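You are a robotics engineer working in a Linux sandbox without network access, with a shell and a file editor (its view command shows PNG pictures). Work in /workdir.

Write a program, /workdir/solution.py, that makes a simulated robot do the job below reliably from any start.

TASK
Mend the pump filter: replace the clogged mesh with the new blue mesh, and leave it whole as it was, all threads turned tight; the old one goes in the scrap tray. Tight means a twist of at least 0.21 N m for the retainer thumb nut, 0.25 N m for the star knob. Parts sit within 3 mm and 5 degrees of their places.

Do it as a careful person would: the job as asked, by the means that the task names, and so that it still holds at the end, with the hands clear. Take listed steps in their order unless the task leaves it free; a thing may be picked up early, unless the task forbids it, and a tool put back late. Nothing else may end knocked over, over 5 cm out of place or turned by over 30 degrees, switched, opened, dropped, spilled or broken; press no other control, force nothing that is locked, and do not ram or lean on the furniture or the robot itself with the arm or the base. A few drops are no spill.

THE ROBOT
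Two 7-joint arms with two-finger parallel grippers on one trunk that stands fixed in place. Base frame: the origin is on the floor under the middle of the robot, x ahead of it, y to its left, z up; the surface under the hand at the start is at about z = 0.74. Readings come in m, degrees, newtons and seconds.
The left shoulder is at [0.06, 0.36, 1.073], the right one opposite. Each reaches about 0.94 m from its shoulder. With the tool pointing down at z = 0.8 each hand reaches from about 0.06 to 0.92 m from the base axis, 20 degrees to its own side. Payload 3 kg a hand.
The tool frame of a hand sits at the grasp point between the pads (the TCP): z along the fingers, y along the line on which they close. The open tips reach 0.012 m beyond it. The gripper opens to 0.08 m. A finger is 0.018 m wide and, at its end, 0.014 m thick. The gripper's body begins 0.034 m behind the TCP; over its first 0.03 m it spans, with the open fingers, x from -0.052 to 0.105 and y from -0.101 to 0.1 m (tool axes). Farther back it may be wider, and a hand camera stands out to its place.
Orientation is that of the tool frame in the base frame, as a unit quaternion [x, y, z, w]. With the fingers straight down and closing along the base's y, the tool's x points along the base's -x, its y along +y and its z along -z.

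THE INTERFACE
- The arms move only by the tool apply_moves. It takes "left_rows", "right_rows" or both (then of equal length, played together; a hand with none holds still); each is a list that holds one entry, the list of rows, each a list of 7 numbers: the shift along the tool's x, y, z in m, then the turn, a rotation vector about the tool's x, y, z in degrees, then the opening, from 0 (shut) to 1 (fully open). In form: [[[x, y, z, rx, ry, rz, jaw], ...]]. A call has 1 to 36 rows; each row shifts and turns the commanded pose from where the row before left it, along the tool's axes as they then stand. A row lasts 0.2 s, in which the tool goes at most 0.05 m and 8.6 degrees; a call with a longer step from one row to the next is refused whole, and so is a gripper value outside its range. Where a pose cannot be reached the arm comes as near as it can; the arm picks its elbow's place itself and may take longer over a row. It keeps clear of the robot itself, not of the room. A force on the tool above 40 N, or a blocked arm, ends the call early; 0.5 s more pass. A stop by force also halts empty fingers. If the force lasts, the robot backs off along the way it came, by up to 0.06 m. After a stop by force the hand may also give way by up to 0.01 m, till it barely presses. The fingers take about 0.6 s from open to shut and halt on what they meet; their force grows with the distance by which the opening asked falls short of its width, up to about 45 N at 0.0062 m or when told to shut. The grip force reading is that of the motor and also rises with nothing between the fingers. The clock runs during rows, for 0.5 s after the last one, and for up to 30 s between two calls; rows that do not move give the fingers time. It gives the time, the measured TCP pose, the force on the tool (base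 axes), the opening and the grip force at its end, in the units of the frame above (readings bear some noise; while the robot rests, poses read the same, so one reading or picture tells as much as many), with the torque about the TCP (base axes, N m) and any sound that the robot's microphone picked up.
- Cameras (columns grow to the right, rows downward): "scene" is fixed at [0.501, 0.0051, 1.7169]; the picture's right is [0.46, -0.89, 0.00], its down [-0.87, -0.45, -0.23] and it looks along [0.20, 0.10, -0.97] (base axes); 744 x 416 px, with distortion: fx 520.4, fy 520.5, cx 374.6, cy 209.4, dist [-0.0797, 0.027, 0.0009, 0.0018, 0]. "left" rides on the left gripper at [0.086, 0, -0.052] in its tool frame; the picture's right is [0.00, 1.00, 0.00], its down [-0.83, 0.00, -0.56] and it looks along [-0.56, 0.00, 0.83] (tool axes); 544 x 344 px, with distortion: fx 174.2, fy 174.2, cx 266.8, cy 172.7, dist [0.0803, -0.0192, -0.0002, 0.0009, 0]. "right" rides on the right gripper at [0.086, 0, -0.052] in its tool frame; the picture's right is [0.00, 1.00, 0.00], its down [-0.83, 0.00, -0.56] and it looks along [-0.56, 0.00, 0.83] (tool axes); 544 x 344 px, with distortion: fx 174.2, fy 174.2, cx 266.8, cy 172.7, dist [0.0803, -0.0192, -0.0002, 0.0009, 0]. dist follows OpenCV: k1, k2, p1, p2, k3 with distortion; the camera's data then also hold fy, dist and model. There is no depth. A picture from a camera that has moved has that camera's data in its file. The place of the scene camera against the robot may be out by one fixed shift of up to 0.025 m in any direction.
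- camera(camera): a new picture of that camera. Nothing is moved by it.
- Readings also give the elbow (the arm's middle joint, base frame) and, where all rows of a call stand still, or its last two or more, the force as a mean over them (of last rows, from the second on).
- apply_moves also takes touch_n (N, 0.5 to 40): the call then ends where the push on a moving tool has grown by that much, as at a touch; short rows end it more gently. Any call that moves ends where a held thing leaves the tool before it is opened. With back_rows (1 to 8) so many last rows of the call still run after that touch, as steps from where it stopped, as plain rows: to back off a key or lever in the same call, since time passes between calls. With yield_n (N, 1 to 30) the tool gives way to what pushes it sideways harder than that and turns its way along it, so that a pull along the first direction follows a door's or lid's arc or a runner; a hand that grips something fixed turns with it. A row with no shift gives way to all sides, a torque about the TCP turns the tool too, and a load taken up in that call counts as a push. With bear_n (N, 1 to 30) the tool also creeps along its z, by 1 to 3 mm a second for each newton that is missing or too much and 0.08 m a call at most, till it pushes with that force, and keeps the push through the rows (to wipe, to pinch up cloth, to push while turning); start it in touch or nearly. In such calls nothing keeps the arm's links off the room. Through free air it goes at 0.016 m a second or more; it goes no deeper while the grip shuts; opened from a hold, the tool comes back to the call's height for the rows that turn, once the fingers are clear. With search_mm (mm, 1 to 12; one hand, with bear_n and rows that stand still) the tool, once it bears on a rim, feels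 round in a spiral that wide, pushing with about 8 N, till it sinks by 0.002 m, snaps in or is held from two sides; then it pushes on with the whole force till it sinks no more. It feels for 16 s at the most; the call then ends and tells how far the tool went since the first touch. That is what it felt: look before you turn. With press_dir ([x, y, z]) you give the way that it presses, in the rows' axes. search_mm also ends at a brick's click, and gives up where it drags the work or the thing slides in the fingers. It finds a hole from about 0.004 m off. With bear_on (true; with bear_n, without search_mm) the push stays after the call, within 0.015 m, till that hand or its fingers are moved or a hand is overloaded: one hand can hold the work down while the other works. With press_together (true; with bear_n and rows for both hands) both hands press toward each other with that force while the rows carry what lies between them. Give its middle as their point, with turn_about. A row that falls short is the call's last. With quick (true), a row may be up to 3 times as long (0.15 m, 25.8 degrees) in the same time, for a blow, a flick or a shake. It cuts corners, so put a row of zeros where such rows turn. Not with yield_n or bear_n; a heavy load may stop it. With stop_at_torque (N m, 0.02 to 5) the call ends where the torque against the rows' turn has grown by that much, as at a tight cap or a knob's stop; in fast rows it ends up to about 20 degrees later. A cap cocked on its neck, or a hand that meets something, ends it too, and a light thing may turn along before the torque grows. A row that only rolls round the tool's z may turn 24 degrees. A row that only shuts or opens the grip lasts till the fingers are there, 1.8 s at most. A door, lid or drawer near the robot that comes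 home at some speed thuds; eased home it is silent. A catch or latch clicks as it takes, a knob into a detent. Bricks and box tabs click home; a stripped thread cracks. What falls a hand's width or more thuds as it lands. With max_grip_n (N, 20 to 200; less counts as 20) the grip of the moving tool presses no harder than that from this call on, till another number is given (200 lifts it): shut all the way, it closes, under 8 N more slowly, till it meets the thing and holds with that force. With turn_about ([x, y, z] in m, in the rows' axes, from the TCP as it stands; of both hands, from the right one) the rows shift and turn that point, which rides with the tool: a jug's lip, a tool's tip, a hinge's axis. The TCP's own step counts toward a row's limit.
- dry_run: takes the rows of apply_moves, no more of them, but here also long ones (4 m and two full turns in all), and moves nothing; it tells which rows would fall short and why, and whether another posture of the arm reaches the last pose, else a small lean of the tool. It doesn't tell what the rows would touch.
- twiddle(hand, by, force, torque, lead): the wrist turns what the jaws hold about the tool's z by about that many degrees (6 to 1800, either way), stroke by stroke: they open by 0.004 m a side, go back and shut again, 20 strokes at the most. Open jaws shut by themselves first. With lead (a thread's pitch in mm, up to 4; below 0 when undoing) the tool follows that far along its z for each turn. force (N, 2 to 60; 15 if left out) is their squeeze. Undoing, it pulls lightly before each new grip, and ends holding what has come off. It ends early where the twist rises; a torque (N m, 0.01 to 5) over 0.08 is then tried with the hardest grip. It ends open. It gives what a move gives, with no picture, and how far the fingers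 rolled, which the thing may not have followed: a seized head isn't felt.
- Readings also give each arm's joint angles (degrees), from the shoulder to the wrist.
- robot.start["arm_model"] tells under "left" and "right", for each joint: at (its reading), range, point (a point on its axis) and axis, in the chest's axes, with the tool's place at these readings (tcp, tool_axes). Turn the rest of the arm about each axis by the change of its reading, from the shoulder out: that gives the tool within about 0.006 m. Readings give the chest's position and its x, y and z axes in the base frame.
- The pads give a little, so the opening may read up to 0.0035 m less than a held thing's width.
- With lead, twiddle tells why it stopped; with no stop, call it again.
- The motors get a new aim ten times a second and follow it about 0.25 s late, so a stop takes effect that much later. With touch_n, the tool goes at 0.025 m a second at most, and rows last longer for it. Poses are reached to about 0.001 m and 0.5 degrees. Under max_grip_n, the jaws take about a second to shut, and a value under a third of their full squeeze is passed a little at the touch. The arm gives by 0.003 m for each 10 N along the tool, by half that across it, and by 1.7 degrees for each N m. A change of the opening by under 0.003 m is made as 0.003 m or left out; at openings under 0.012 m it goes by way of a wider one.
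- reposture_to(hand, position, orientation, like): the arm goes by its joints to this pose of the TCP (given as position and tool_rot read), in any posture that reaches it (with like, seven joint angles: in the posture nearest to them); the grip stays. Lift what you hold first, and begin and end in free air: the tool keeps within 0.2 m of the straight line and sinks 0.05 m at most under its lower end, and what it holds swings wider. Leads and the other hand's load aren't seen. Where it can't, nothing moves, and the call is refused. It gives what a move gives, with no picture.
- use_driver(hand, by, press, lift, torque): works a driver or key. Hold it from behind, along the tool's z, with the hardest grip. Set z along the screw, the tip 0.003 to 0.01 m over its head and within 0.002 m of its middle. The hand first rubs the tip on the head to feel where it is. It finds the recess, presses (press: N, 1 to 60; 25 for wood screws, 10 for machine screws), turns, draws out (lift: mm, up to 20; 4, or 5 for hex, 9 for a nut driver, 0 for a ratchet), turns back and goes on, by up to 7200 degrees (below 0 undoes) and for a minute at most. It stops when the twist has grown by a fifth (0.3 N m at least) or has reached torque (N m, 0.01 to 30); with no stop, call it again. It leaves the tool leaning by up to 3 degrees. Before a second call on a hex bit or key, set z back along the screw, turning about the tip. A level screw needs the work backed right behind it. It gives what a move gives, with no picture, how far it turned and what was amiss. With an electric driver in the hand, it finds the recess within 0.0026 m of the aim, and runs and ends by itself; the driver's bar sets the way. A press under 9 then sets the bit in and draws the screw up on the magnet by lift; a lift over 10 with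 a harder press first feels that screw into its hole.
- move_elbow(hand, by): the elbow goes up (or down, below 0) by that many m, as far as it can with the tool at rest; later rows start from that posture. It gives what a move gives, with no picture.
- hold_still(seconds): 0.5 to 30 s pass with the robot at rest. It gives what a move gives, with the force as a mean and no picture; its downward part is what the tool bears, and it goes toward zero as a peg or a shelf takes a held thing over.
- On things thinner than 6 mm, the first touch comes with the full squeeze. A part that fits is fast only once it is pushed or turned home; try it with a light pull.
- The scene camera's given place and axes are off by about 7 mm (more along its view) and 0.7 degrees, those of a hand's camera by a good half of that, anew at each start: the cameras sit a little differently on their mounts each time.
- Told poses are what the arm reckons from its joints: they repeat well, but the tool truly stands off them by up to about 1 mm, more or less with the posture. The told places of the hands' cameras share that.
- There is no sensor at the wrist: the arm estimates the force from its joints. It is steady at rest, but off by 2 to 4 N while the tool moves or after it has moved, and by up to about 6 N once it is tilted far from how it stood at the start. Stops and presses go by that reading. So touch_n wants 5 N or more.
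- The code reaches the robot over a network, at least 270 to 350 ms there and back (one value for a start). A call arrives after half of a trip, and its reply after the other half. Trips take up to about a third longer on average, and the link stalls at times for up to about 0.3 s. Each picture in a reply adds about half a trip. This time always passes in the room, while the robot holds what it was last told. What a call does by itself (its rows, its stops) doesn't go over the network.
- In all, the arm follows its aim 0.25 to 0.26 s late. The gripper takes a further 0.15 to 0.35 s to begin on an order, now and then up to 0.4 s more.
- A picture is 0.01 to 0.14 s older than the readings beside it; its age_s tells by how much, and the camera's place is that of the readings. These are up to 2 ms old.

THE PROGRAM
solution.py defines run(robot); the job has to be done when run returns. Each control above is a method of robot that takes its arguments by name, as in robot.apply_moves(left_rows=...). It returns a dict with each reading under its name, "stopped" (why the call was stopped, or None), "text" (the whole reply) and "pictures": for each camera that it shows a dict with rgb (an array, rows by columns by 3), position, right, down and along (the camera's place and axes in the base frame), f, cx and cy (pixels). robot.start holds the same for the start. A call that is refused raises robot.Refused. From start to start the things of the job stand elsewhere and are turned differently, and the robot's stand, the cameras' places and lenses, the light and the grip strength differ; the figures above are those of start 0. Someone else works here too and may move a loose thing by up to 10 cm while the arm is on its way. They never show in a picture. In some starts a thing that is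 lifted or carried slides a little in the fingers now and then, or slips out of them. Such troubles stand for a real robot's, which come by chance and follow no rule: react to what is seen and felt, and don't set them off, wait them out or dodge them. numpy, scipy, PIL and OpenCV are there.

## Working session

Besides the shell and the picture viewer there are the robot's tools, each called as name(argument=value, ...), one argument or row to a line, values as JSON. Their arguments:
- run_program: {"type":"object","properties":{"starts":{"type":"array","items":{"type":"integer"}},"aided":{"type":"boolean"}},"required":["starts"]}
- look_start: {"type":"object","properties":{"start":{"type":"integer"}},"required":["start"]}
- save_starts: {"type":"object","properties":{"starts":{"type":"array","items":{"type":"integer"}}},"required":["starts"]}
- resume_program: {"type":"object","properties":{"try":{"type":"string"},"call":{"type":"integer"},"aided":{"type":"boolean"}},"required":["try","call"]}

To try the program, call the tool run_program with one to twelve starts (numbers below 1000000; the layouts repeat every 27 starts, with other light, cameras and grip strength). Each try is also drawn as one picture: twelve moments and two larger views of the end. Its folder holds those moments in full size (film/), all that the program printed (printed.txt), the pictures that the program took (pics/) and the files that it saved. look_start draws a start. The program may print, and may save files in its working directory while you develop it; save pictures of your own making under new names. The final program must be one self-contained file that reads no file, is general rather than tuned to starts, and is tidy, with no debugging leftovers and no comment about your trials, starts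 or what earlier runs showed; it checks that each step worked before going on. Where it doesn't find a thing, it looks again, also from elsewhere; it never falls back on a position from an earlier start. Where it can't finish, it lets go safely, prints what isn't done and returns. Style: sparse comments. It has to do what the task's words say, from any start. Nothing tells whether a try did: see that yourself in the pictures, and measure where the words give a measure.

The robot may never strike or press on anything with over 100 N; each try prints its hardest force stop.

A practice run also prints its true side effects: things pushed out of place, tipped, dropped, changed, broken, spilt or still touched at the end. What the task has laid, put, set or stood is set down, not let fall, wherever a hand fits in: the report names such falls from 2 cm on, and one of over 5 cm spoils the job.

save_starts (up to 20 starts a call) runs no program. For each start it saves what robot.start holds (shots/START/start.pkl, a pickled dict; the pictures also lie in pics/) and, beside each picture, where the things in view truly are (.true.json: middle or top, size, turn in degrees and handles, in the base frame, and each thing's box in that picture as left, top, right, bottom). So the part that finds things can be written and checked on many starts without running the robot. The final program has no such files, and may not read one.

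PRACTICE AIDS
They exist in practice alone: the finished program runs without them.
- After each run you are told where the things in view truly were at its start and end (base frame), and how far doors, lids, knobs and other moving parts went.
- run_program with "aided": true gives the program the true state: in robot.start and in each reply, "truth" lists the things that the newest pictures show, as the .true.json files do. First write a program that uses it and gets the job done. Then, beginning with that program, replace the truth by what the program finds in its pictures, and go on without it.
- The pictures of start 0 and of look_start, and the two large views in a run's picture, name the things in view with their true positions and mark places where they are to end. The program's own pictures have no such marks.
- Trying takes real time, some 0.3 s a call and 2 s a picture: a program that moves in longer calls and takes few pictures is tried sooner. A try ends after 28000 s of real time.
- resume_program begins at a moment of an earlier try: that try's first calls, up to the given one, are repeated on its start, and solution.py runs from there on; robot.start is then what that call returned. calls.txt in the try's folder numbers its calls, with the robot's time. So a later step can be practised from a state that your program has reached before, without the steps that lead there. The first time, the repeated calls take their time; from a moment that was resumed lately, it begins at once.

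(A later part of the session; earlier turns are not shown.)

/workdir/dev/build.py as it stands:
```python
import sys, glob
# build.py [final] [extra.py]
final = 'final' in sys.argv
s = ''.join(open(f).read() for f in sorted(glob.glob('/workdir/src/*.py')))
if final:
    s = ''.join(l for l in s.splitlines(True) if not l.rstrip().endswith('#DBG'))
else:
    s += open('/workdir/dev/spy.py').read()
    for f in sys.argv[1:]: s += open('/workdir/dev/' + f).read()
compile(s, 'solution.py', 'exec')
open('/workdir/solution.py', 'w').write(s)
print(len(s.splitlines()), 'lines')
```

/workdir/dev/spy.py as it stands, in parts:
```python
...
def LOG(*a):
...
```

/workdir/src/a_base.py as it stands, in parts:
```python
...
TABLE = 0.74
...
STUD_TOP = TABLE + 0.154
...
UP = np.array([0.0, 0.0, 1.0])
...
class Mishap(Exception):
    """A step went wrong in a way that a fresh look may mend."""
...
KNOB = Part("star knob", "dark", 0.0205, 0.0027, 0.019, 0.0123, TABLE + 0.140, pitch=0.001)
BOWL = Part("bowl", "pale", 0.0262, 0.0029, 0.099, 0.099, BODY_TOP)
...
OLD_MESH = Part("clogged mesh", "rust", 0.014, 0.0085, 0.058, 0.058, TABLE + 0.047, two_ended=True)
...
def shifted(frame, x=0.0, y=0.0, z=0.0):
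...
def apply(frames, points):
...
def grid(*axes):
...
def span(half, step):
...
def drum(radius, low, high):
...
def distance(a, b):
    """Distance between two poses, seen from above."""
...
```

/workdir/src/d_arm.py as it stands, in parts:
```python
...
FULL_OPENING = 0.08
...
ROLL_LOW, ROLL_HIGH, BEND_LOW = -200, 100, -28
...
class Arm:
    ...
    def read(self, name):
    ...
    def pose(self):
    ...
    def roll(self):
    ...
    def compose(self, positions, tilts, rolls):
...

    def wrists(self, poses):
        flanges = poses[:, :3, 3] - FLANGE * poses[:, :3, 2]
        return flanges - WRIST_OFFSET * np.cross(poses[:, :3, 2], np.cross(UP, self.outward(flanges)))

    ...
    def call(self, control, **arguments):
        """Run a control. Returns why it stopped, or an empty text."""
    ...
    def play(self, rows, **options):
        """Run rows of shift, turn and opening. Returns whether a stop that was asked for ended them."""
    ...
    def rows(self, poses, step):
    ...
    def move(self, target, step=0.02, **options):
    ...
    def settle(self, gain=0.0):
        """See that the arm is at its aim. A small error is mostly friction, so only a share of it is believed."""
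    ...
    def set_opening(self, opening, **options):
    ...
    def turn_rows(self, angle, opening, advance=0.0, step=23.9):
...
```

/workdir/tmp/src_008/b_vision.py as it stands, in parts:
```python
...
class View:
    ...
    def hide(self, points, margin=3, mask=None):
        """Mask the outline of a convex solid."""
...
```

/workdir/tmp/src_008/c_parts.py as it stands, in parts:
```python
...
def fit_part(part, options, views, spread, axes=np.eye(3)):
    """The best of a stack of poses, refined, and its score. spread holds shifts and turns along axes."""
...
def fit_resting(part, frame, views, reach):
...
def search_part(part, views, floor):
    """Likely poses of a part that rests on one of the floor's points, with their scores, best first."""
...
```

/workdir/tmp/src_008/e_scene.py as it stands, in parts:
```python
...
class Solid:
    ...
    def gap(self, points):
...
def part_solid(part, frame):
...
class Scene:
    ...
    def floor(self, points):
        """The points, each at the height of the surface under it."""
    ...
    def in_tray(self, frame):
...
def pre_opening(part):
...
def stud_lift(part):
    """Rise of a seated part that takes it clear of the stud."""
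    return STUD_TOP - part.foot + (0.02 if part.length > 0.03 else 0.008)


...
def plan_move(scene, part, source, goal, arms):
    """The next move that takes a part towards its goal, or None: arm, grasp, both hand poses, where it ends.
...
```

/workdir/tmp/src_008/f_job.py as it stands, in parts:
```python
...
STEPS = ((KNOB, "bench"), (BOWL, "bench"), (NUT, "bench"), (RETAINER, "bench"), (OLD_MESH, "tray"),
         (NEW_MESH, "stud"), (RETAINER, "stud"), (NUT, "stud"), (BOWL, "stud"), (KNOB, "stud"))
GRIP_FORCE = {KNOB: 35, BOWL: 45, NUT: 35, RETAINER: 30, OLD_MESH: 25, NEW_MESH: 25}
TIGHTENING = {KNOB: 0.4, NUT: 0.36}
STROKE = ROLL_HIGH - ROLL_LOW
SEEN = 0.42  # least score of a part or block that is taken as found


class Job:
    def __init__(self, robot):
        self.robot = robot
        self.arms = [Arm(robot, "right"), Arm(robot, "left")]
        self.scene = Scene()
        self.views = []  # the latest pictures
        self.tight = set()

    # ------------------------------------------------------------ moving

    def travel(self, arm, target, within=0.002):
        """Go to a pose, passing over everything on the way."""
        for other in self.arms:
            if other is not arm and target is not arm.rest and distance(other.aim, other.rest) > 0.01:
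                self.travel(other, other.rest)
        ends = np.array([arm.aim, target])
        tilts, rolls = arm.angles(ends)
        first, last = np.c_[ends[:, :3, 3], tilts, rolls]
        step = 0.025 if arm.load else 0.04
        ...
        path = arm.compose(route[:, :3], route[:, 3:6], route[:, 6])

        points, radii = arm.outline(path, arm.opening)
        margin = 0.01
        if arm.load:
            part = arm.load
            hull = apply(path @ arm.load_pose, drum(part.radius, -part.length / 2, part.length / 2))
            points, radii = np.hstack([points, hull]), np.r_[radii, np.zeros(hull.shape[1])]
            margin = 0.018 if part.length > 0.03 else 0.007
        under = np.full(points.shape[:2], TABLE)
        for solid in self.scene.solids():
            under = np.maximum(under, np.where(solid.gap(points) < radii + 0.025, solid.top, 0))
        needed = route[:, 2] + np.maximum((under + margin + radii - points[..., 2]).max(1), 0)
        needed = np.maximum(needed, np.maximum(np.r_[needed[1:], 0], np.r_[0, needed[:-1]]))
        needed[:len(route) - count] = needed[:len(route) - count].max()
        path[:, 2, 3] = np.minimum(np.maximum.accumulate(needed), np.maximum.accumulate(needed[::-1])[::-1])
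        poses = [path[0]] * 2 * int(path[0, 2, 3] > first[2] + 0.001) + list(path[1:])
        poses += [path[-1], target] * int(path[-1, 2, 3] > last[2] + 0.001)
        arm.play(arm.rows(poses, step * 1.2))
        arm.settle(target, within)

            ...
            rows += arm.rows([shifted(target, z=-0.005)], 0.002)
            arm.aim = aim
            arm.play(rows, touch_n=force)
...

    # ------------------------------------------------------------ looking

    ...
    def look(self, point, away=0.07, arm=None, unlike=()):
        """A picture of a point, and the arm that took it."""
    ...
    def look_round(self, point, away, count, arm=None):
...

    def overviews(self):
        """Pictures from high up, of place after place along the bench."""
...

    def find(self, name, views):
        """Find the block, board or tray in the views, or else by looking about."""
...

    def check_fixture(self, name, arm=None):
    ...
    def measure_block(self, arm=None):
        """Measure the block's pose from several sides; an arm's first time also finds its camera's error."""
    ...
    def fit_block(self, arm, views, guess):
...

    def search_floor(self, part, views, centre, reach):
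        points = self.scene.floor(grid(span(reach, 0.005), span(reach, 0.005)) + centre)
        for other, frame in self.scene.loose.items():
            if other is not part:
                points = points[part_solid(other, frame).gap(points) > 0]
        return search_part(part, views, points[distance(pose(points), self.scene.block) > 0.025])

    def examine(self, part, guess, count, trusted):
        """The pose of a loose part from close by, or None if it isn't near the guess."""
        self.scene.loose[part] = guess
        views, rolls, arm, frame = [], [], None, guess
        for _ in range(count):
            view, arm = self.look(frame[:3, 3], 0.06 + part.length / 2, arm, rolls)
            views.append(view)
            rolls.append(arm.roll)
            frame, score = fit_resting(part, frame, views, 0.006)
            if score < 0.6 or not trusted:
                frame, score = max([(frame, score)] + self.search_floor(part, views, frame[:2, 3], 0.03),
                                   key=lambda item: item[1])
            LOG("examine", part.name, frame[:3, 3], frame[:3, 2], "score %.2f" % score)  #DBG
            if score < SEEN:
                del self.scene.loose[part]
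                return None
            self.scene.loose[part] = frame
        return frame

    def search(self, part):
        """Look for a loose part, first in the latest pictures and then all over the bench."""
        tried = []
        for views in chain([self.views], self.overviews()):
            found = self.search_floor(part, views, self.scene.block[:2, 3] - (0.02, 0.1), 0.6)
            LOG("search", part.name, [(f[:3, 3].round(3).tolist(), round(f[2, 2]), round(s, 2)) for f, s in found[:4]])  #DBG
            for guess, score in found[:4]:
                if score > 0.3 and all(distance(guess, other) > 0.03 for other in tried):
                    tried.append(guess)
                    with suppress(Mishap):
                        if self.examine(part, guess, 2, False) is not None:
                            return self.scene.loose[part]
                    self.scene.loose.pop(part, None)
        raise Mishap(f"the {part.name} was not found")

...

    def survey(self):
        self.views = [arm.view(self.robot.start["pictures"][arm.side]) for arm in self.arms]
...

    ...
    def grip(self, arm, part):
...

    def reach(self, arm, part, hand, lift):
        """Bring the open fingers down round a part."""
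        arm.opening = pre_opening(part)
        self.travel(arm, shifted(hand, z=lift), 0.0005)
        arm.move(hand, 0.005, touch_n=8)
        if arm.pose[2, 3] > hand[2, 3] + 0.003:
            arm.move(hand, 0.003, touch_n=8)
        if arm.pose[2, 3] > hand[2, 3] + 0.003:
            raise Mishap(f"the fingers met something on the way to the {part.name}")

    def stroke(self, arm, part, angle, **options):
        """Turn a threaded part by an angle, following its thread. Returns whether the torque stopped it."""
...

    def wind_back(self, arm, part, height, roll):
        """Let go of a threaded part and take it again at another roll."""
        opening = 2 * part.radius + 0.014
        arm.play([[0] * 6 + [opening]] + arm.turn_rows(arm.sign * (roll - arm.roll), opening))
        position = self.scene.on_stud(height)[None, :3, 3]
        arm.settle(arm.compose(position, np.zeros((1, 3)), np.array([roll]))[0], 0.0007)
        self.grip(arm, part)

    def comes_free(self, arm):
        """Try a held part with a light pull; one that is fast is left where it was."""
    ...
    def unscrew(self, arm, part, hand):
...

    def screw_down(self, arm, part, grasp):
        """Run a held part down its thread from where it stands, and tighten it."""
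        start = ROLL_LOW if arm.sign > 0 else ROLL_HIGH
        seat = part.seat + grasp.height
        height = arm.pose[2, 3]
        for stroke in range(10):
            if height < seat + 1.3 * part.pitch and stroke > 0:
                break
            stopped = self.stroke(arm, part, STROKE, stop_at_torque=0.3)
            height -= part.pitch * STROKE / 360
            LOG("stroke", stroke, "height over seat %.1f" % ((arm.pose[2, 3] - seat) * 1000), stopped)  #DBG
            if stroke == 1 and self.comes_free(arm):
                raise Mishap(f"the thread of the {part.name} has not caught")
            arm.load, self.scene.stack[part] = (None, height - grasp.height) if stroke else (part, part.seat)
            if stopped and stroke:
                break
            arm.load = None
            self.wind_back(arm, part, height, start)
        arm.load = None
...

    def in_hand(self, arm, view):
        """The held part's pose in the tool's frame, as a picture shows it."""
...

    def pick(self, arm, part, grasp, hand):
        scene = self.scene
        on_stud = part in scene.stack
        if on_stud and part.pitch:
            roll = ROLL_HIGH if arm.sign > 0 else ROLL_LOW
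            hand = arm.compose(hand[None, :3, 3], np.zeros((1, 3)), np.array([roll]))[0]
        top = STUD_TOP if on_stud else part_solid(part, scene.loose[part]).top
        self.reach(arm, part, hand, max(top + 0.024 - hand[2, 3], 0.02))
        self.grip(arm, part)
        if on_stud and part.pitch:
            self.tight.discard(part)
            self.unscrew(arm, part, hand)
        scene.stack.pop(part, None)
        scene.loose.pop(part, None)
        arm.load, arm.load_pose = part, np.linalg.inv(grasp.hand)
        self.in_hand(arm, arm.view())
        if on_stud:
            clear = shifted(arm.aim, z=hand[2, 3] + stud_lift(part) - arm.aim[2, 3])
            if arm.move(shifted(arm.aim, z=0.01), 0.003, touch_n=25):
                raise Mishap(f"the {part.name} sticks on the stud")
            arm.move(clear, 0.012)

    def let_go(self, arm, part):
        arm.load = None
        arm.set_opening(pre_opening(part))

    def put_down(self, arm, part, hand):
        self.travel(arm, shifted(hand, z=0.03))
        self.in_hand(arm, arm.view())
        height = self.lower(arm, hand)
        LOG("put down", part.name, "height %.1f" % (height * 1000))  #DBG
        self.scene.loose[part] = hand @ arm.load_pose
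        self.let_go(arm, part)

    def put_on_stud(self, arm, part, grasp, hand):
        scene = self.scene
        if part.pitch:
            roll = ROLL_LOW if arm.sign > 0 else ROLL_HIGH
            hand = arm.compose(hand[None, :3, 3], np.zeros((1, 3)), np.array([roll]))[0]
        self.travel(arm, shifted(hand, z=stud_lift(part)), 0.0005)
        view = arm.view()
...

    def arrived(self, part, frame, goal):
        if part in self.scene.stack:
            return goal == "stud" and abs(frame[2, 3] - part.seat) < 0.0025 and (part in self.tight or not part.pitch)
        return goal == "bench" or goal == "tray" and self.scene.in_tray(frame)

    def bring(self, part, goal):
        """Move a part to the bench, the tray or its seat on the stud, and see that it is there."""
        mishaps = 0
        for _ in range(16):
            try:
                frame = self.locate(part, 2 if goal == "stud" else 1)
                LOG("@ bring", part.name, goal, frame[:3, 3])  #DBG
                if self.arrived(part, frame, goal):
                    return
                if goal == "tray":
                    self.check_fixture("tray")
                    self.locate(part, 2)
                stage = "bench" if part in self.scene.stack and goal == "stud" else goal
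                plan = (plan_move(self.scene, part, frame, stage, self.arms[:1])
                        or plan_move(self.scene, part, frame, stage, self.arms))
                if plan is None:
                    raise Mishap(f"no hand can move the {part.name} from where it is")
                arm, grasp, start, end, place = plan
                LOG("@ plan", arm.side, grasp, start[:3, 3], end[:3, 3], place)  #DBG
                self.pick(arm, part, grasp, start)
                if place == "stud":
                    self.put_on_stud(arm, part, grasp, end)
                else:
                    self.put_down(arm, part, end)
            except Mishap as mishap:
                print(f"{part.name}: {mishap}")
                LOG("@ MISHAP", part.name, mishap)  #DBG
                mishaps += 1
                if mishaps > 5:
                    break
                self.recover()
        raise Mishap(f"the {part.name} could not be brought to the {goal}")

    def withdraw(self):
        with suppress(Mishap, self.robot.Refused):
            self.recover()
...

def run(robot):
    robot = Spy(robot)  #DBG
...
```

```bash
cd /workdir; python3 - <<'E'
s=open('src/f_job.py').read()
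def sub(a,b,new):
    global s
    i=s.index(a); j=s.index(b,i); s=s[:i]+new+s[j:]
s=s.replace('''(BOWL, "stud"), (KNOB, "stud"))''','''(BOWL, "stud"), (KNOB, "stud"), (OLD_MESH, "tray"))''')
s=s.replace('''SEEN = 0.42  # least score of a part or block that is taken as found
''','''THREAD_TURNS = 6
''')
s=s.replace('''        self.tight = set()
''','''        self.tight = set()
        self.last_seen = {}  # where parts were when they went missing
''')
s=s.replace("def travel(self, arm, target, within=0.002):","def travel(self, arm, target):")
s=s.replace("margin = 0.018 if part.length > 0.03 else 0.007","margin = stud_lift(part) + part.foot - STUD_TOP - 0.002")
sub("        arm.settle(target, within)","    # ------------------------------------------------------------ looking",'''        arm.settle()

    def lower(self, arm, target):
        """Go down until something is touched, a little past target at most. Returns the height left."""
        for _ in range(2):
            height = arm.aim[2, 3] - target[2, 3]
            way = [shifted(target, z=z) for z in (height, min(height, 0.005), -0.001, -0.003, -0.005) if z <= height]
            arm.play(arm.rows(way, 0.005), touch_n=6.5)
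            height = arm.pose[2, 3] - target[2, 3]
            if height < 0.002:
                break
        return height

''')
sub("    def overviews(self):","    def find(self",'''    def overviews(self, first=()):
        """Pictures from high up, of place after place along the bench."""
        middle = self.scene.block[:2, 3] if "block" in self.scene.fixtures else (0.74, -0.08)
        tour = middle + np.array([(0, -0.12), (0, 0.08), (-0.02, -0.32), (-0.02, 0.28), (-0.15, -0.15), (-0.15, 0.1)])
        for x, y in [*first, *tour]:
            yield self.look_round(np.array([x, y, TABLE]), 0.21, 2, self.arms[int(y > 0.12)])[0]

''')
sub("    def search_floor(self","    def survey(self",'''    def search_floor(self, part, views, centre, reach):
        points = self.scene.floor(grid(span(reach, 0.004), span(reach, 0.004)) + centre)
        for other, frame in self.scene.loose.items():
            if other is not part:
                points = points[part_solid(other, frame).gap(points) > 0]
        in_reach = np.min([np.linalg.norm((points - arm.shoulder)[:, :2], axis=1) for arm in self.arms], 0) < 0.92
        points = points[in_reach & (points[:, 0] > 0.45) & (distance(pose(points), self.scene.block) > 0.025)]
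        return search_part(part, views, points)

    def examine(self, part, frame, count):
        """The pose of a loose part from close by, or None if it isn't near the given one."""
        views, rolls, arm = [], [], None
        for _ in range(count + 1):
            self.scene.loose[part] = frame
            view, arm = self.look(frame[:3, 3], 0.06 + part.length / 2, arm, rolls)
            views.append(view)
            rolls.append(arm.roll)
            found = [fit_resting(part, frame, views, 0.006)] + self.search_floor(part, views, frame[:2, 3], 0.03)
            frame, score = max(found, key=lambda item: item[1])
            LOG("examine", part.name, frame[:3, 3], frame[:3, 2], "scores", np.array([f[1] for f in found[:4]]).round(2))  #DBG
            if score < 0.45 or score > 0.68 and len(views) >= count:
                break
        if score < 0.6:
            self.last_seen[part] = self.scene.loose.pop(part)
            return None
        self.scene.loose[part] = frame
        return frame

    def search(self, part):
        """Look for a loose part: in the latest pictures, where it went missing, and then all over the bench."""
        tried = []
        first = [self.last_seen[part][:2, 3]] if part in self.last_seen else []
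        for views in chain([self.views], self.overviews(first)):
            found = self.search_floor(part, views, self.scene.block[:2, 3] - (0.02, 0.1), 0.6)
            LOG("search", part.name, [(f[:3, 3].round(3).tolist(), round(f[2, 2]), round(s, 2)) for f, s in found[:4]])  #DBG
            for guess, score in found[:3]:
                if score > 0.55 and all(distance(guess, other) > 0.03 for other in tried):
                    tried.append(guess)
                    with suppress(Mishap):
                        if self.examine(part, guess, 2) is not None:
                            return self.scene.loose[part]
                    self.scene.loose.pop(part, None)
        self.last_seen[part] = self.scene.block
        raise Mishap(f"the {part.name} was not found")

    def find_on_stud(self, part):
        views = self.measure_block()
        heights = np.arange(part.seat - 0.003, STUD_TOP + part.length / 2, 0.001)
        options = np.array([self.scene.on_stud(height) for height in heights])
        frame, score = fit_part(part, options, views, (0.0005, 0.0005, 0.002, 0, 0, 0))
        LOG("on stud", part.name, "%.1f mm over seat" % ((frame[2, 3] - part.seat) * 1000),  #DBG
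            (frame[:2, 3] - self.scene.block[:2, 3]) * 1000, "score %.2f" % score)  #DBG
        if score < 0.48:
            return None
        self.scene.stack[part] = part.seat if abs(frame[2, 3] - part.seat) < 0.0025 else frame[2, 3]
        return self.scene.on_stud(self.scene.stack[part])

    def locate(self, part, count):
        """Where a part is now: on the stud, near its last place, or anywhere on the bench."""
        scene, frame = self.scene, None
        if part in scene.loose:
            frame = self.examine(part, scene.loose[part], count)
        elif part in scene.stack or part in self.last_seen and distance(self.last_seen[part], scene.block) < 0.04:
            frame = self.find_on_stud(part)
            if frame is None:
                scene.stack.pop(part, None)
        return self.search(part) if frame is None else frame

''')
sub("    def reach(self","    def stroke(self",'''    def reach(self, arm, part, hand, lift):
        """Bring the open fingers down round a part."""
        arm.opening = pre_opening(part)
        self.travel(arm, shifted(hand, z=lift))
        for _ in range(2):
            if not arm.move(hand, 0.005, touch_n=8) or arm.pose[2, 3] < hand[2, 3] + 0.003:
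                return arm.settle(0.5)
        raise Mishap(f"the fingers met something on the way to the {part.name}")

''')
sub("    def wind_back(self","    def comes_free(self",'''    def wind_back(self, arm, part, height, roll):
        """Let go of a threaded part and take it again at another roll."""
        opening = 2 * part.radius + 0.014
        arm.play([[0] * 6 + [opening]] + arm.turn_rows(arm.sign * (roll - arm.roll), opening))
        arm.move(arm.plumb(self.scene.on_stud(height), roll))
        self.grip(arm, part)

''')
sub("    def screw_down(self","    def in_hand(self",'''    def screw_down(self, arm, part, grasp):
        """Run a part down from the start of its thread, and tighten it."""
        start = ROLL_LOW if arm.sign > 0 else ROLL_HIGH
        seat = part.seat + grasp.height
        for left in np.arange(THREAD_TURNS - STROKE / 360, 0.5, -STROKE / 360):
            stopped = self.stroke(arm, part, STROKE, stop_at_torque=0.3)
            LOG("stroke", "%.1f left, height over seat %.1f" % (left, (arm.pose[2, 3] - seat) * 1000), stopped)  #DBG
            self.wind_back(arm, part, seat + left * part.pitch, start)
        for _ in range(3):
            stopped = arm.call("twiddle", hand=arm.side, by=900, force=25, torque=TIGHTENING[part], lead=part.pitch * 1000)
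            arm.aim, arm.opening = arm.pose, min(arm.read("gripper_width"), FULL_OPENING)
            LOG("twiddle", arm.reading["stopped"], "height over seat %.1f" % ((arm.pose[2, 3] - seat) * 1000))  #DBG
            if "torque asked" in stopped:
                self.tight.add(part)
                return
        raise Mishap(f"the {part.name} does not come tight")

''')
sub("    def in_hand(self","    def arrived(self",'''    def pick(self, arm, part, grasp, hand):
        scene = self.scene
        threaded = part in scene.stack and part.pitch
        if threaded:
            hand = arm.plumb(hand, ROLL_HIGH if arm.sign > 0 else ROLL_LOW)
        top = STUD_TOP if part in scene.stack else part_solid(part, scene.loose[part]).top
        self.reach(arm, part, hand, max(top + 0.024 - hand[2, 3], 0.02))
        self.grip(arm, part)
        if threaded:
            self.tight.discard(part)
            self.unscrew(arm, part, hand)
        scene.stack.pop(part, None)
        scene.loose.pop(part, None)
        arm.load, arm.load_pose = part, np.linalg.inv(grasp.hand)
        self.lift_off(arm)

    def lift_off(self, arm):
        """Draw the held part straight up if it is on the stud."""
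        part, frame = arm.load, arm.aim @ arm.load_pose
        rise = part.seat + stud_lift(part) - frame[2, 3]
        if rise > 0.001 and distance(frame, self.scene.block) < 0.015:
            clear = shifted(arm.aim, z=rise)
            if arm.move(shifted(arm.aim, z=min(rise, 0.01)), 0.003, touch_n=25):
                self.scene.stack[part] = frame[2, 3]
                self.let_go(arm, part)
                raise Mishap(f"the {part.name} sticks on the stud")
            arm.move(clear, 0.012)

    def let_go(self, arm, part):
        arm.load = None
        arm.set_opening(pre_opening(part))

    def put_down(self, arm, hand):
        part = arm.load
        self.travel(arm, shifted(hand, z=0.03))
        arm.view(); LOG("in hand", part.name, (arm.pose @ arm.load_pose)[:3, 3])  #DBG
        height = self.lower(arm, hand)
        LOG("put down", part.name, "height %.1f" % (height * 1000))  #DBG
        self.scene.loose[part] = hand @ arm.load_pose
        self.let_go(arm, part)

    def put_on_stud(self, arm, grasp, hand):
        scene, part = self.scene, arm.load
        if part.pitch:
            hand = arm.plumb(hand, ROLL_LOW if arm.sign > 0 else ROLL_HIGH)
        self.travel(arm, shifted(hand, z=stud_lift(part)))
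        view = arm.view()
        LOG("in hand", part.name, (arm.pose @ arm.load_pose)[:3, 3])  #DBG
        view.hide(apply(view.hand @ arm.load_pose, drum(part.radius, -part.length / 2, part.length / 2)))
        block, score = self.fit_block(arm, [view], scene.block)
        LOG("hover block", (block[:2, 3] - scene.block[:2, 3]) * 1000, "score %.2f" % score)  #DBG
        if score < 0.4 or distance(block, scene.block) > 0.005:
            raise Mishap("the block is not where it was")
        tip = STUD_TOP - part.foot
        if not arm.move(shifted(hand, z=tip + 0.003), 0.004, touch_n=7):
            arm.settle(0.5)
        height = self.lower(arm, hand)
        LOG("put on stud", part.name, "height %.1f" % (height * 1000))  #DBG
        if height > THREAD_TURNS * part.pitch + 0.003:
            arm.play([[0] * 7] * 3, bear_n=8, search_mm=4, press_dir=(-UP @ arm.aim[:3, :3]).tolist())
            height = self.lower(arm, shifted(arm.aim, z=hand[2, 3] - arm.aim[2, 3]))
            LOG("after search", part.name, "height %.1f" % (height * 1000))  #DBG
        if height > tip - 0.0015:
            raise Mishap(f"the {part.name} does not go onto the stud")
        scene.stack[part], arm.load = part.seat, None
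        if part.pitch:
            self.screw_down(arm, part, grasp)
        self.let_go(arm, part)

    def recover(self):
        """Set down whatever is held, and open the fingers."""
        for arm in self.arms:
            if arm.load:
                self.lift_off(arm)
                self.put_down(arm, arm.haven)
            elif arm.opening < 0.045:
                arm.set_opening(min(max(arm.read("gripper_width") + 0.02, 0.046), FULL_OPENING))

    def note_slip(self):
        for arm in self.arms:
            if arm.load:
                self.last_seen[arm.load] = arm.pose @ arm.load_pose
                arm.load, self.views = None, []

''')
sub("    def arrived(self","def run(robot)",'''    def arrived(self, part, frame, goal):
        if part in self.scene.stack:
            return goal == "stud" and self.scene.stack[part] == part.seat and (part in self.tight or not part.pitch)
        return goal == "bench" or goal == "tray" and self.scene.in_tray(frame)

    def advance(self, part, goal):
        """Make the next move with a part, or return True if it is where it belongs."""
        frame = self.locate(part, 2 if goal == "stud" else 1)
        LOG("@ bring", part.name, goal, frame[:3, 3])  #DBG
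        if self.arrived(part, frame, goal):
            return True
        if goal == "tray":
            self.check_fixture("tray")
            frame = self.locate(part, 2)
        on_stud = part in self.scene.stack
        stage = "bench" if on_stud and goal == "stud" else goal
        plan = (plan_move(self.scene, part, frame, stage, self.arms[:1])
                or plan_move(self.scene, part, frame, stage, self.arms))
        if plan is None:
            self.last_seen[part] = self.scene.loose.pop(part, frame)
            raise Mishap(f"no hand can move the {part.name} from where it is")
        arm, grasp, start, end, place = plan
        LOG("@ plan", arm.side, grasp, start[:3, 3], end[:3, 3], place)  #DBG
        arm.haven = end if on_stud else start
        self.pick(arm, part, grasp, start)
        if place == "stud":
            self.put_on_stud(arm, grasp, end)
        else:
            self.put_down(arm, end)
        return False

    def bring(self, part, goal):
        """Move a part to the bench, the tray or its seat on the stud, and see that it is there."""
        troubled, mishaps = False, 0
        for _ in range(20):
            try:
                if troubled:
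                    self.recover()
                    if goal == "stud" and part in self.scene.loose:
                        self.measure_block()
                    troubled = False
                if self.advance(part, goal):
                    return
            except Mishap as mishap:
                print(f"{part.name}: {mishap}")
                LOG("@ MISHAP", part.name, mishap)  #DBG
                if isinstance(mishap, Slip):
                    self.note_slip()
                troubled, mishaps = True, mishaps + 1
                if mishaps > 5:
                    break
        raise Mishap(f"the {part.name} could not be brought to the {goal}")

    def withdraw(self):
        with suppress(Mishap, self.robot.Refused):
            self.recover()
        for arm in self.arms:
            with suppress(Mishap, self.robot.Refused):
                self.travel(arm, arm.rest)


''')
open('src/f_job.py','w').write(s)
s=open('src/d_arm.py').read()
s=s.replace('''    def wrists(self, poses):''','''    def plumb(self, frame, roll):
        """The pose at a frame's origin with the fingers straight down."""
        return self.compose(frame[None, :3, 3], np.zeros((1, 3)), np.array([roll]))[0]

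    def wrists(self, poses):''')
open('src/d_arm.py','w').write(s)
s=open('src/e_scene.py').read()
s=s.replace("(0.02 if part.length > 0.03 else 0.008)","(0.02 if part.length > 0.03 else 0.013)")
open('src/e_scene.py','w').write(s)
E
sed -n '/def screw_down/,/def pick/p' src/f_job.py; python3 dev/build.py; cd dev; python3 t7.py 0 8 10 16 26
```

```text
    def screw_down(self, arm, part, grasp):
        """Run a part down from the start of its thread, and tighten it."""
        start = ROLL_LOW if arm.sign > 0 else ROLL_HIGH
        seat = part.seat + grasp.height
        for left in np.arange(THREAD_TURNS - STROKE / 360, 0.5, -STROKE / 360):
            stopped = self.stroke(arm, part, STROKE, stop_at_torque=0.3)
            LOG("stroke", "%.1f left, height over seat %.1f" % (left, (arm.pose[2, 3] - seat) * 1000), stopped)  #DBG
            self.wind_back(arm, part, seat + left * part.pitch, start)
        for _ in range(3):
            stopped = arm.call("twiddle", hand=arm.side, by=900, force=25, torque=TIGHTENING[part], lead=part.pitch * 1000)
            arm.aim, arm.opening = arm.pose, min(arm.read("gripper_width"), FULL_OPENING)
            LOG("twiddle", arm.reading["stopped"], "height over seat %.1f" % ((arm.pose[2, 3] - seat) * 1000))  #DBG
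            if "torque asked" in stopped:
                self.tight.add(part)
                return
        raise Mishap(f"the {part.name} does not come tight")

    def pick(self, arm, part, grasp, hand):
1390 lines
 0 kn0(0.27) bo0(0.32) nu0(0.31) re0(0.12T) me42 me42 re0 nu0 bo0 kn0 me42 1.3s
 8 kn0(0.35) bo-12(0.15T) nu0(0.37) re0(0.41) meL42 me0(0.26) me42 re0 nu0 bo-12 kn0 meL0 1.4s
10 kn0(0.18) bo-12(0.32) nu0(0.24) re0(0.10T) meL42 me0(0.23) me42 re0 nu0 bo-12 kn0 meL0 1.2s
16 kn0(0.14T) bo-12(0.15T) nu0(0.33) re0(0.42) meL42 me42 re0 nu0 bo-12 kn0 meL42 1.1s
26 kn0(0.22) bo0(0.32) nu0(0.30) re0(0.32) me42 me90(0.15T) meL-45(0.13T) me42 re0 nu0 bo0 kn0 me0 1.9s
```

```bash
cd /workdir; python3 - <<'E'
s=open('src/f_job.py').read()
s=s.replace('''            self.wind_back(arm, part, seat + left * part.pitch, start)
        for _ in range(3):''','''            self.wind_back(arm, part, seat + left * part.pitch, start)
            if stopped:
                break
        for _ in range(4):''')
open('src/f_job.py','w').write(s)
E
python3 dev/build.py; python3 -m pyflakes solution.py 2>/dev/null | head
```

```text
1392 lines
```

run_program(
  starts=[0,1,2,4,5,8,13,16,18,19,21,26],
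  aided=true,
)

```text
start 0: the program ran to its end; ended at 1010 s after 291 calls; force stops 0; side effects: none; picture: runs/010_start0/film.png
truly, at the start (base frame, m): pump filter block middle [0.72, -0.054, 0.817], turned -112.0 degrees; blue mesh middle [0.751, -0.234, 0.777], turned 110.0 degrees; filter bowl middle [0.72, -0.054, 0.83], turned -112.0 degrees; star knob middle [0.72, -0.054, 0.889], turned -112.0 degrees; scrap top [0.616, 0.223, 0.744], turned -82.0 degrees; scrap tray middle [0.616, 0.223, 0.752], turned -82.0 degrees; parts board middle [0.698, -0.339, 0.75], turned -92.0 degrees; white work shorts middle [0.694, 0.521, 0.773], its own corners (two of the hem, then the upper outer ends) [[0.648, 0.531, 0.741], [0.657, 0.402, 0.741], [0.761, 0.403, 0.746], [0.787, 0.551, 0.742]], the middle of its top edge [0.714, 0.445, 0.741], 18% lying open
truly, at the end (base frame, m): pump filter block middle [0.713, -0.053, 0.817], turned -104.0 degrees; blue mesh middle [0.713, -0.053, 0.816], turned 125.0 degrees; filter bowl middle [0.714, -0.052, 0.83], turned -103.0 degrees; star knob middle [0.713, -0.053, 0.889], turned 39.0 degrees; clogged mesh middle [0.614, 0.229, 0.773], turned -84.0 degrees; scrap top [0.616, 0.223, 0.744], turned -82.0 degrees; white work shorts middle [0.694, 0.521, 0.773], its own corners (two of the hem, then the upper outer ends) [[0.648, 0.531, 0.741], [0.657, 0.402, 0.741], [0.761, 0.403, 0.746], [0.787, 0.551, 0.742]], the middle of its top edge [0.714, 0.445, 0.741], 18% lying open; scrap tray middle [0.616, 0.223, 0.752], turned -82.0 degrees; parts board middle [0.699, -0.339, 0.75], turned -92.0 degrees
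truly, parts that move: battery pack A latch turns from 0 (shut) to 60 (open) degrees: 0 at the start, 0 to 0 on the way, 0 at the end
The filter is mended.

start 1: the program ran to its end; ended at 754 s after 313 calls; force stops 0; side effects: none; picture: runs/010_start1/film.png
truly, at the start (base frame, m): pump filter block middle [0.786, -0.056, 0.817], turned -62.0 degrees; blue mesh middle [0.72, -0.316, 0.777], turned -115.0 degrees; filter bowl middle [0.786, -0.056, 0.83], turned -62.0 degrees; star knob middle [0.786, -0.056, 0.889], turned -62.0 degrees; scrap top [0.753, 0.171, 0.744], turned -86.0 degrees; scrap tray middle [0.753, 0.171, 0.752], turned -86.0 degrees; white work shorts middle [0.694, 0.471, 0.773], its own corners (two of the hem, then the upper outer ends) [[0.648, 0.481, 0.741], [0.657, 0.352, 0.741], [0.761, 0.353, 0.746], [0.787, 0.501, 0.742]], the middle of its top edge [0.714, 0.395, 0.741], 18% lying open
truly, at the end (base frame, m): pump filter block middle [0.785, -0.058, 0.817], turned -63.0 degrees; blue mesh middle [0.785, -0.058, 0.816], turned -89.0 degrees; filter bowl middle [0.785, -0.057, 0.83], turned 72.0 degrees; star knob middle [0.785, -0.058, 0.889], turned -55.0 degrees; clogged mesh middle [0.761, 0.176, 0.773], turned -48.0 degrees; scrap top [0.753, 0.171, 0.744], turned -86.0 degrees; white work shorts middle [0.694, 0.471, 0.773], its own corners (two of the hem, then the upper outer ends) [[0.648, 0.481, 0.741], [0.657, 0.352, 0.741], [0.761, 0.353, 0.746], [0.787, 0.501, 0.742]], the middle of its top edge [0.714, 0.395, 0.741], 18% lying open; parts board middle [0.699, -0.405, 0.75], turned -90.0 degrees
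truly, parts that move: battery pack A latch turns from 0 (shut) to 60 (open) degrees: 0 at the start, 0 to 0 on the way, 0 at the end; battery pack B latch turns from 0 (shut) to 60 (open) degrees: 0 at the start, 0 to 0 on the way, 0 at the end
retainer: the retainer slipped out of the fingers
The filter is mended.

start 2: the program ran to its end; ended at 948 s after 316 calls; force stops 0; side effects: none; picture: runs/010_start2/film.png
truly, at the start (base frame, m): pump filter block middle [0.816, -0.168, 0.817], turned -110.0 degrees; blue mesh middle [0.841, -0.331, 0.777], turned 70.0 degrees; filter bowl middle [0.816, -0.168, 0.83], turned -110.0 degrees; star knob middle [0.816, -0.168, 0.889], turned -110.0 degrees; scrap top [0.831, 0.159, 0.744], turned -109.0 degrees; scrap tray middle [0.831, 0.159, 0.752], turned -109.0 degrees; white work shorts middle [0.744, 0.421, 0.773], its own corners (two of the hem, then the upper outer ends) [[0.698, 0.431, 0.741], [0.707, 0.302, 0.741], [0.812, 0.302, 0.746], [0.837, 0.451, 0.742]], the middle of its top edge [0.764, 0.345, 0.741], 18% lying open
truly, at the end (base frame, m): pump filter block middle [0.815, -0.167, 0.817], turned -108.0 degrees; blue mesh middle [0.816, -0.167, 0.816], turned -30.0 degrees; filter bowl middle [0.815, -0.167, 0.83], turned -109.0 degrees; star knob middle [0.815, -0.167, 0.889], turned 112.0 degrees; clogged mesh middle [0.815, 0.131, 0.773], turned -90.0 degrees; scrap top [0.831, 0.159, 0.744], turned -109.0 degrees; white work shorts middle [0.744, 0.421, 0.773], its own corners (two of the hem, then the upper outer ends) [[0.698, 0.431, 0.741], [0.707, 0.302, 0.741], [0.812, 0.302, 0.746], [0.837, 0.451, 0.742]], the middle of its top edge [0.764,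 0.345, 0.741], 18% lying open
truly, parts that move: battery pack A latch turns from 0 (shut) to 60 (open) degrees: 0 at the start, 0 to 0 on the way, 0 at the end
blue mesh: the blue mesh slipped out of the fingers
The filter is mended.

start 4: the program ran to its end; ended at 745 s after 306 calls; force stops 0; side effects: none; picture: runs/010_start4/film.png
truly, at the start (base frame, m): pump filter block middle [0.737, -0.12, 0.817], turned -63.0 degrees; blue mesh middle [0.803, -0.338, 0.777], turned -70.0 degrees; filter bowl middle [0.737, -0.12, 0.83], turned -63.0 degrees; star knob middle [0.737, -0.12, 0.889], turned -63.0 degrees; scrap top [0.76, 0.114, 0.744], turned -107.0 degrees; scrap tray middle [0.76, 0.114, 0.752], turned -107.0 degrees; parts board middle [0.78, -0.446, 0.75], turned -87.0 degrees
truly, at the end (base frame, m): pump filter block middle [0.737, -0.12, 0.817], turned -63.0 degrees; blue mesh middle [0.737, -0.119, 0.816], turned -39.0 degrees; filter bowl middle [0.737, -0.12, 0.83], turned -63.0 degrees; star knob middle [0.697, -0.274, 0.749], turned 73.0 degrees; clogged mesh middle [0.76, 0.112, 0.773], turned -41.0 degrees; scrap top [0.76, 0.114, 0.744], turned -107.0 degrees; white work shorts middle [0.744, 0.421, 0.773], its own corners (two of the hem, then the upper outer ends) [[0.698, 0.431, 0.741], [0.707, 0.302, 0.741], [0.812, 0.302, 0.746], [0.837, 0.451, 0.742]], the middle of its top edge [0.764, 0.345, 0.741], 18% lying open
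truly, parts that move: battery pack A latch turns from 0 (shut) to 60 (open) degrees: 0 at the start, 0 to 0 on the way, 0 at the end
star knob: the star knob slipped out of the fingers
star knob: no hand can move the star knob from where it is
star knob: no hand can move the star knob from where it is
star knob: no hand can move the star knob from where it is
star knob: no hand can move the star knob from where it is
star knob: no hand can move the star knob from where it is
star knob: no hand can move the star knob from where it is
Stopped: the star knob could not be brought to the stud. Not done: star knob to the stud, clogged mesh to the tray

start 5: the program ran to its end; ended at 873 s after 297 calls; force stops 0; side effects: none; picture: runs/010_start5/film.png
truly, at the start (base frame, m): pump filter block middle [0.72, -0.191, 0.817], turned -45.0 degrees; blue mesh middle [0.588, -0.48, 0.777], turned 82.0 degrees; filter bowl middle [0.72, -0.191, 0.83], turned -45.0 degrees; star knob middle [0.72, -0.191, 0.889], turned -45.0 degrees; scrap top [0.776, 0.089, 0.744], turned -127.0 degrees; scrap tray middle [0.776, 0.089, 0.752], turned -127.0 degrees; white work shorts middle [0.694, 0.371, 0.773], its own corners (two of the hem, then the upper outer ends) [[0.648, 0.381, 0.741], [0.657, 0.252, 0.741], [0.762, 0.252, 0.746], [0.787, 0.401, 0.742]], the middle of its top edge [0.714, 0.295, 0.741], 18% lying open
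truly, at the end (base frame, m): pump filter block middle [0.719, -0.192, 0.817], turned -46.0 degrees; filter bowl middle [0.718, -0.193, 0.83], turned -46.0 degrees; star knob middle [0.719, -0.192, 0.889], turned -95.0 degrees; clogged mesh middle [0.772, 0.087, 0.773], turned -28.0 degrees; scrap top [0.776, 0.089, 0.744], turned -127.0 degrees; white work shorts middle [0.694, 0.371, 0.773], its own corners (two of the hem, then the upper outer ends) [[0.648, 0.381, 0.741], [0.657, 0.252, 0.741], [0.762, 0.252, 0.746], [0.787, 0.401, 0.742]], the middle of its top edge [0.714, 0.295, 0.741], 18% lying open; parts board middle [0.712, -0.509, 0.75], turned -100.0 degrees
truly, parts that move: battery pack B latch turns from 0 (shut) to 60 (open) degrees: 0 at the start, 0 to 0 on the way, 0 at the end
The filter is mended.

start 8: the program ran to its end; ended at 805 s after 368 calls; force stops 2, the hardest at 43 N; side effects: none; picture: runs/010_start8/film.png
truly, at the start (base frame, m): pump filter block middle [0.769, 0.009, 0.817], turned -41.0 degrees; blue mesh middle [0.796, -0.231, 0.777], turned 174.0 degrees; filter bowl middle [0.769, 0.009, 0.83], turned -41.0 degrees; star knob middle [0.769, 0.009, 0.889], turned -41.0 degrees; scrap top [0.84, 0.232, 0.744], turned -57.0 degrees; parts board middle [0.818, -0.305, 0.75], turned -77.0 degrees
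truly, at the end (base frame, m): pump filter block middle [0.821, -0.213, 0.825], turned -135.0 degrees; blue mesh middle [0.77, -0.297, 0.777], turned 150.0 degrees; mesh retainer middle [0.822, -0.214, 0.858], turned -169.0 degrees; filter bowl middle [0.706, -0.126, 0.789], turned 130.0 degrees; retainer thumb nut middle [0.821, -0.213, 0.875], turned -124.0 degrees; star knob middle [0.735, -0.342, 0.757], turned 51.0 degrees; clogged mesh middle [0.822, -0.214, 0.824], turned -142.0 degrees; scrap top [0.84, 0.232, 0.744], turned -57.0 degrees
thumb nut: stopped in row 14 (right hand): the force on the tool passed its limit at 43 N (the readings are from after the stop); the commanded pose is now the measured one
thumb nut: stopped in row 6 (right hand): the force on the tool passed its limit at 41 N (the readings are from after the stop); the commanded pose is now the measured one
retainer: the block was not found
retainer: the block was not found
retainer: the block was not found
retainer: the block was not found
retainer: the block was not found
retainer: the block was not found
Stopped: the retainer could not be brought to the bench. Not done: retainer to the bench, clogged mesh to the tray, blue mesh to the stud, retainer to the stud, thumb nut to the stud, bowl to the stud, star knob to the stud, clogged mesh to the tray

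start 13: the program ran to its end; ended at 841 s after 317 calls; force stops 0; side effects: none; picture: runs/010_start13/film.png
truly, at the start (base frame, m): pump filter block middle [0.723, -0.001, 0.817], turned -36.0 degrees; blue mesh middle [0.666, -0.246, 0.777], turned 55.0 degrees; filter bowl middle [0.723, -0.001, 0.83], turned -36.0 degrees; star knob middle [0.723, -0.001, 0.889], turned -36.0 degrees; scrap top [0.854, 0.293, 0.744], turned -88.0 degrees; parts board middle [0.766, -0.273, 0.75], turned -96.0 degrees
truly, at the end (base frame, m): pump filter block middle [0.723, -0.001, 0.817], turned -36.0 degrees; filter bowl middle [0.723, -0.002, 0.83], turned -36.0 degrees; star knob middle [0.723, -0.001, 0.889], turned 105.0 degrees; clogged mesh middle [0.857, 0.288, 0.773], turned -19.0 degrees; scrap top [0.854, 0.293, 0.744], turned -88.0 degrees
The filter is mended.

start 16: the program ran to its end; ended at 1343 s after 506 calls; force stops 0; side effects: none; picture: runs/010_start16/film.png
truly, at the start (base frame, m): pump filter block middle [0.797, -0.074, 0.817], turned -119.0 degrees; blue mesh middle [0.821, -0.363, 0.777], turned 35.0 degrees; filter bowl middle [0.797, -0.074, 0.83], turned -119.0 degrees; star knob middle [0.797, -0.074, 0.889], turned -119.0 degrees; scrap top [0.913, 0.147, 0.744], turned -105.0 degrees
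truly, at the end (base frame, m): pump filter block middle [0.8, -0.074, 0.817], turned -122.0 degrees; filter bowl middle [0.8, -0.073, 0.83], turned 48.0 degrees; star knob middle [0.8, -0.074, 0.889], turned -23.0 degrees; clogged mesh middle [0.923, 0.163, 0.773], turned -100.0 degrees; scrap top [0.913, 0.147, 0.744], turned -105.0 degrees
truly, parts that move: battery pack B latch turns from 0 (shut) to 60 (open) degrees: 0 at the start, 0 to 0 on the way, 0 at the end; battery pack C latch turns from 0 (shut) to 60 (open) degrees: -0 at the start, -0 to -0 on the way, -0 at the end
star knob: the fingers missed the star knob
star knob: the fingers missed the star knob
star knob: the fingers missed the star knob
star knob: the fingers missed the star knob
The filter is mended.

start 18: the program ran to its end; ended at 1446 s after 602 calls; force stops 4, the hardest at 66 N; side effects: none; picture: runs/010_start18/film.png
truly, at the start (base frame, m): pump filter block middle [0.796, -0.135, 0.817], turned -65.0 degrees; blue mesh middle [0.854, -0.351, 0.777], turned -94.0 degrees; filter bowl middle [0.796, -0.135, 0.83], turned -65.0 degrees; star knob middle [0.796, -0.135, 0.889], turned -65.0 degrees; scrap top [0.738, 0.138, 0.744], turned -57.0 degrees; parts board middle [0.781, -0.458, 0.75], turned -97.0 degrees; scrap tray middle [0.738, 0.138, 0.752], turned -57.0 degrees
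truly, at the end (base frame, m): pump filter block middle [0.797, -0.314, 0.819], turned -162.0 degrees; blue mesh middle [0.797, -0.315, 0.818], turned -102.0 degrees; mesh retainer middle [0.754, -0.543, 0.753], turned -172.0 degrees; filter bowl middle [0.869, -0.485, 0.797], turned 133.0 degrees; retainer thumb nut middle [0.67, -0.464, 0.755], turned -70.0 degrees; star knob middle [0.73, -0.434, 0.757], turned 6.0 degrees; clogged mesh middle [0.737, 0.141, 0.773], turned -129.0 degrees; scrap top [0.738, 0.138, 0.744], turned -57.0 degrees; white work shorts middle [0.744, 0.421, 0.773], its own corners (two of the hem, then the upper outer ends) [[0.698, 0.431, 0.741], [0.707, 0.302, 0.741], [0.812, 0.302, 0.746], [0.837, 0.451, 0.742]], the middle of its top edge [0.764, 0.345, 0.741], 18% lying open
truly, parts that move: battery pack A latch turns from 0 (shut) to 60 (open) degrees: 0 at the start, 0 to 0 on the way, 0 at the end
star knob: stopped in row 13 (right hand): the force on the tool passed its limit at 51 N (the readings are from after the stop); the commanded pose is now the measured one
star knob: stopped in row 4 (right hand): the force on the tool passed its limit at 66 N (the readings are from after the stop); the commanded pose is now the measured one
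star knob: stopped in row 6 (right hand): the force on the tool passed its limit at 47 N (the readings are from after the stop); the commanded pose is now the measured one
star knob: the star knob was not found
star knob: the star knob was not found
Stopped: the blue mesh could not be brought to the stud. Not done: blue mesh to the stud, retainer to the stud, thumb nut to the stud, bowl to the stud, star knob to the stud, clogged mesh to the tray

start 19: the program ran to its end; ended at 813 s after 319 calls; force stops 0; side effects: none; picture: runs/010_start19/film.png
truly, at the start (base frame, m): pump filter block middle [0.744, -0.058, 0.817], turned -65.0 degrees; blue mesh middle [0.578, -0.341, 0.777], turned -86.0 degrees; filter bowl middle [0.744, -0.058, 0.83], turned -65.0 degrees; star knob middle [0.744, -0.058, 0.889], turned -65.0 degrees; scrap top [0.832, 0.164, 0.744], turned -76.0 degrees; parts board middle [0.718, -0.361, 0.75], turned -74.0 degrees; white work shorts middle [0.694, 0.471, 0.773], its own corners (two of the hem, then the upper outer ends) [[0.648, 0.481, 0.741], [0.657, 0.352, 0.741], [0.762, 0.352, 0.746], [0.787, 0.501, 0.742]], the middle of its top edge [0.714, 0.395, 0.741], 18% lying open
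truly, at the end (base frame, m): pump filter block middle [0.744, -0.058, 0.817], turned -65.0 degrees; blue mesh middle [0.743, -0.058, 0.816], turned -170.0 degrees; filter bowl middle [0.743, -0.058, 0.83], turned -75.0 degrees; star knob middle [0.744, -0.058, 0.889], turned 153.0 degrees; clogged mesh middle [0.821, 0.122, 0.773], turned -56.0 degrees; scrap top [0.832, 0.164, 0.744], turned -76.0 degrees; white work shorts middle [0.694, 0.471, 0.773], its own corners (two of the hem, then the upper outer ends) [[0.648, 0.481, 0.741], [0.657, 0.352, 0.741], [0.762, 0.352, 0.746], [0.787, 0.501, 0.742]], the middle of its top edge [0.714, 0.395, 0.741], 18% lying open; parts board middle [0.718, -0.361, 0.75], turned -74.0 degrees
truly, parts that move: battery pack A latch turns from 0 (shut) to 60 (open) degrees: 0 at the start, 0 to 0 on the way, 0 at the end; battery pack B latch turns from 0 (shut) to 60 (open) degrees: 0 at the start, 0 to 0 on the way, 0 at the end; battery pack C latch turns from 0 (shut) to 60 (open) degrees: -0 at the start, -0 to -0 on the way, -0 at the end
The filter is mended.

start 21: the program ran to its end; ended at 1480 s after 537 calls; force stops 0; side effects: none; picture: runs/010_start21/film.png
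truly, at the start (base frame, m): pump filter block middle [0.693, 0.037, 0.817], turned -40.0 degrees; blue mesh middle [0.559, -0.209, 0.769], turned 136.0 degrees; filter bowl middle [0.693, 0.037, 0.83], turned -40.0 degrees; star knob middle [0.693, 0.037, 0.889], turned -40.0 degrees; scrap top [0.623, 0.242, 0.744], turned -88.0 degrees; scrap tray middle [0.623, 0.242, 0.752], turned -88.0 degrees; parts board middle [0.733, -0.253, 0.75], turned -93.0 degrees; white work shorts middle [0.694, 0.571, 0.773], its own corners (two of the hem, then the upper outer ends) [[0.648, 0.581, 0.741], [0.657, 0.452, 0.741], [0.762, 0.452, 0.746], [0.787, 0.601, 0.742]], the middle of its top edge [0.714, 0.495, 0.741], 18% lying open
truly, at the end (base frame, m): pump filter block middle [0.692, 0.035, 0.817], turned -36.0 degrees; blue mesh middle [0.691, 0.035, 0.816], turned 154.0 degrees; mesh retainer middle [0.692, 0.036, 0.85], turned -46.0 degrees; filter bowl middle [0.823, -0.257, 0.797], turned -66.0 degrees; retainer thumb nut middle [0.692, 0.035, 0.862], turned -105.0 degrees; star knob middle [0.72, -0.161, 0.757], turned 17.0 degrees; clogged mesh middle [0.625, 0.248, 0.773], turned -26.0 degrees; scrap top [0.623, 0.242, 0.744], turned -88.0 degrees; scrap tray middle [0.623, 0.242, 0.752], turned -88.0 degrees; white work shorts middle [0.694, 0.571, 0.773], its own corners (two of the hem, then the upper outer ends) [[0.648, 0.581, 0.741], [0.657, 0.452, 0.741], [0.762, 0.452, 0.746], [0.787, 0.601, 0.742]], the middle of its top edge [0.714, 0.495, 0.741], 18% lying open
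thumb nut: the thumb nut does not come tight
thumb nut: stopped in row 4 (right hand): the held thing left the tool; the commanded pose is now the measured one
thumb nut: stopped in row 8 (right hand): the held thing left the tool; the commanded pose is now the measured one
thumb nut: stopped in row 11 (right hand): the held thing left the tool; the commanded pose is now the measured one
thumb nut: stopped in row 3 (right hand): the held thing left the tool; the commanded pose is now the measured one
thumb nut: stopped in row 13 (right hand): the held thing left the tool; the commanded pose is now the measured one
Stopped: the thumb nut could not be brought to the stud. Not done: thumb nut to the stud, bowl to the stud, star knob to the stud, clogged mesh to the tray

start 26: the program ran to its end; ended at 885 s after 342 calls; force stops 0; side effects: none; picture: runs/010_start26/film.png
truly, at the start (base frame, m): pump filter block middle [0.708, -0.144, 0.817], turned -43.0 degrees; blue mesh middle [0.697, -0.296, 0.754], turned -4.0 degrees; filter bowl middle [0.708, -0.144, 0.83], turned -43.0 degrees; star knob middle [0.708, -0.144, 0.889], turned -43.0 degrees; scrap top [0.694, 0.112, 0.744], turned -81.0 degrees; parts board middle [0.713, -0.457, 0.75], turned -94.0 degrees; scrap tray middle [0.694, 0.112, 0.752], turned -81.0 degrees
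truly, at the end (base frame, m): pump filter block middle [0.706, -0.144, 0.817], turned -44.0 degrees; blue mesh middle [0.706, -0.145, 0.816], turned 1.0 degrees; mesh retainer middle [0.706, -0.145, 0.85], turned -52.0 degrees; filter bowl middle [0.706, -0.145, 0.83], turned -46.0 degrees; star knob middle [0.706, -0.144, 0.889], turned 2.0 degrees; clogged mesh middle [0.697, 0.119, 0.773], turned -25.0 degrees; scrap top [0.694, 0.112, 0.744], turned -81.0 degrees; white work shorts middle [0.694, 0.421, 0.773], its own corners (two of the hem, then the upper outer ends) [[0.648, 0.431, 0.741], [0.657, 0.302, 0.741], [0.761, 0.303, 0.746], [0.787, 0.451, 0.742]], the middle of its top edge [0.714, 0.345, 0.741], 18% lying open; parts board middle [0.713, -0.457, 0.75], turned -94.0 degrees
The filter is mended.
```

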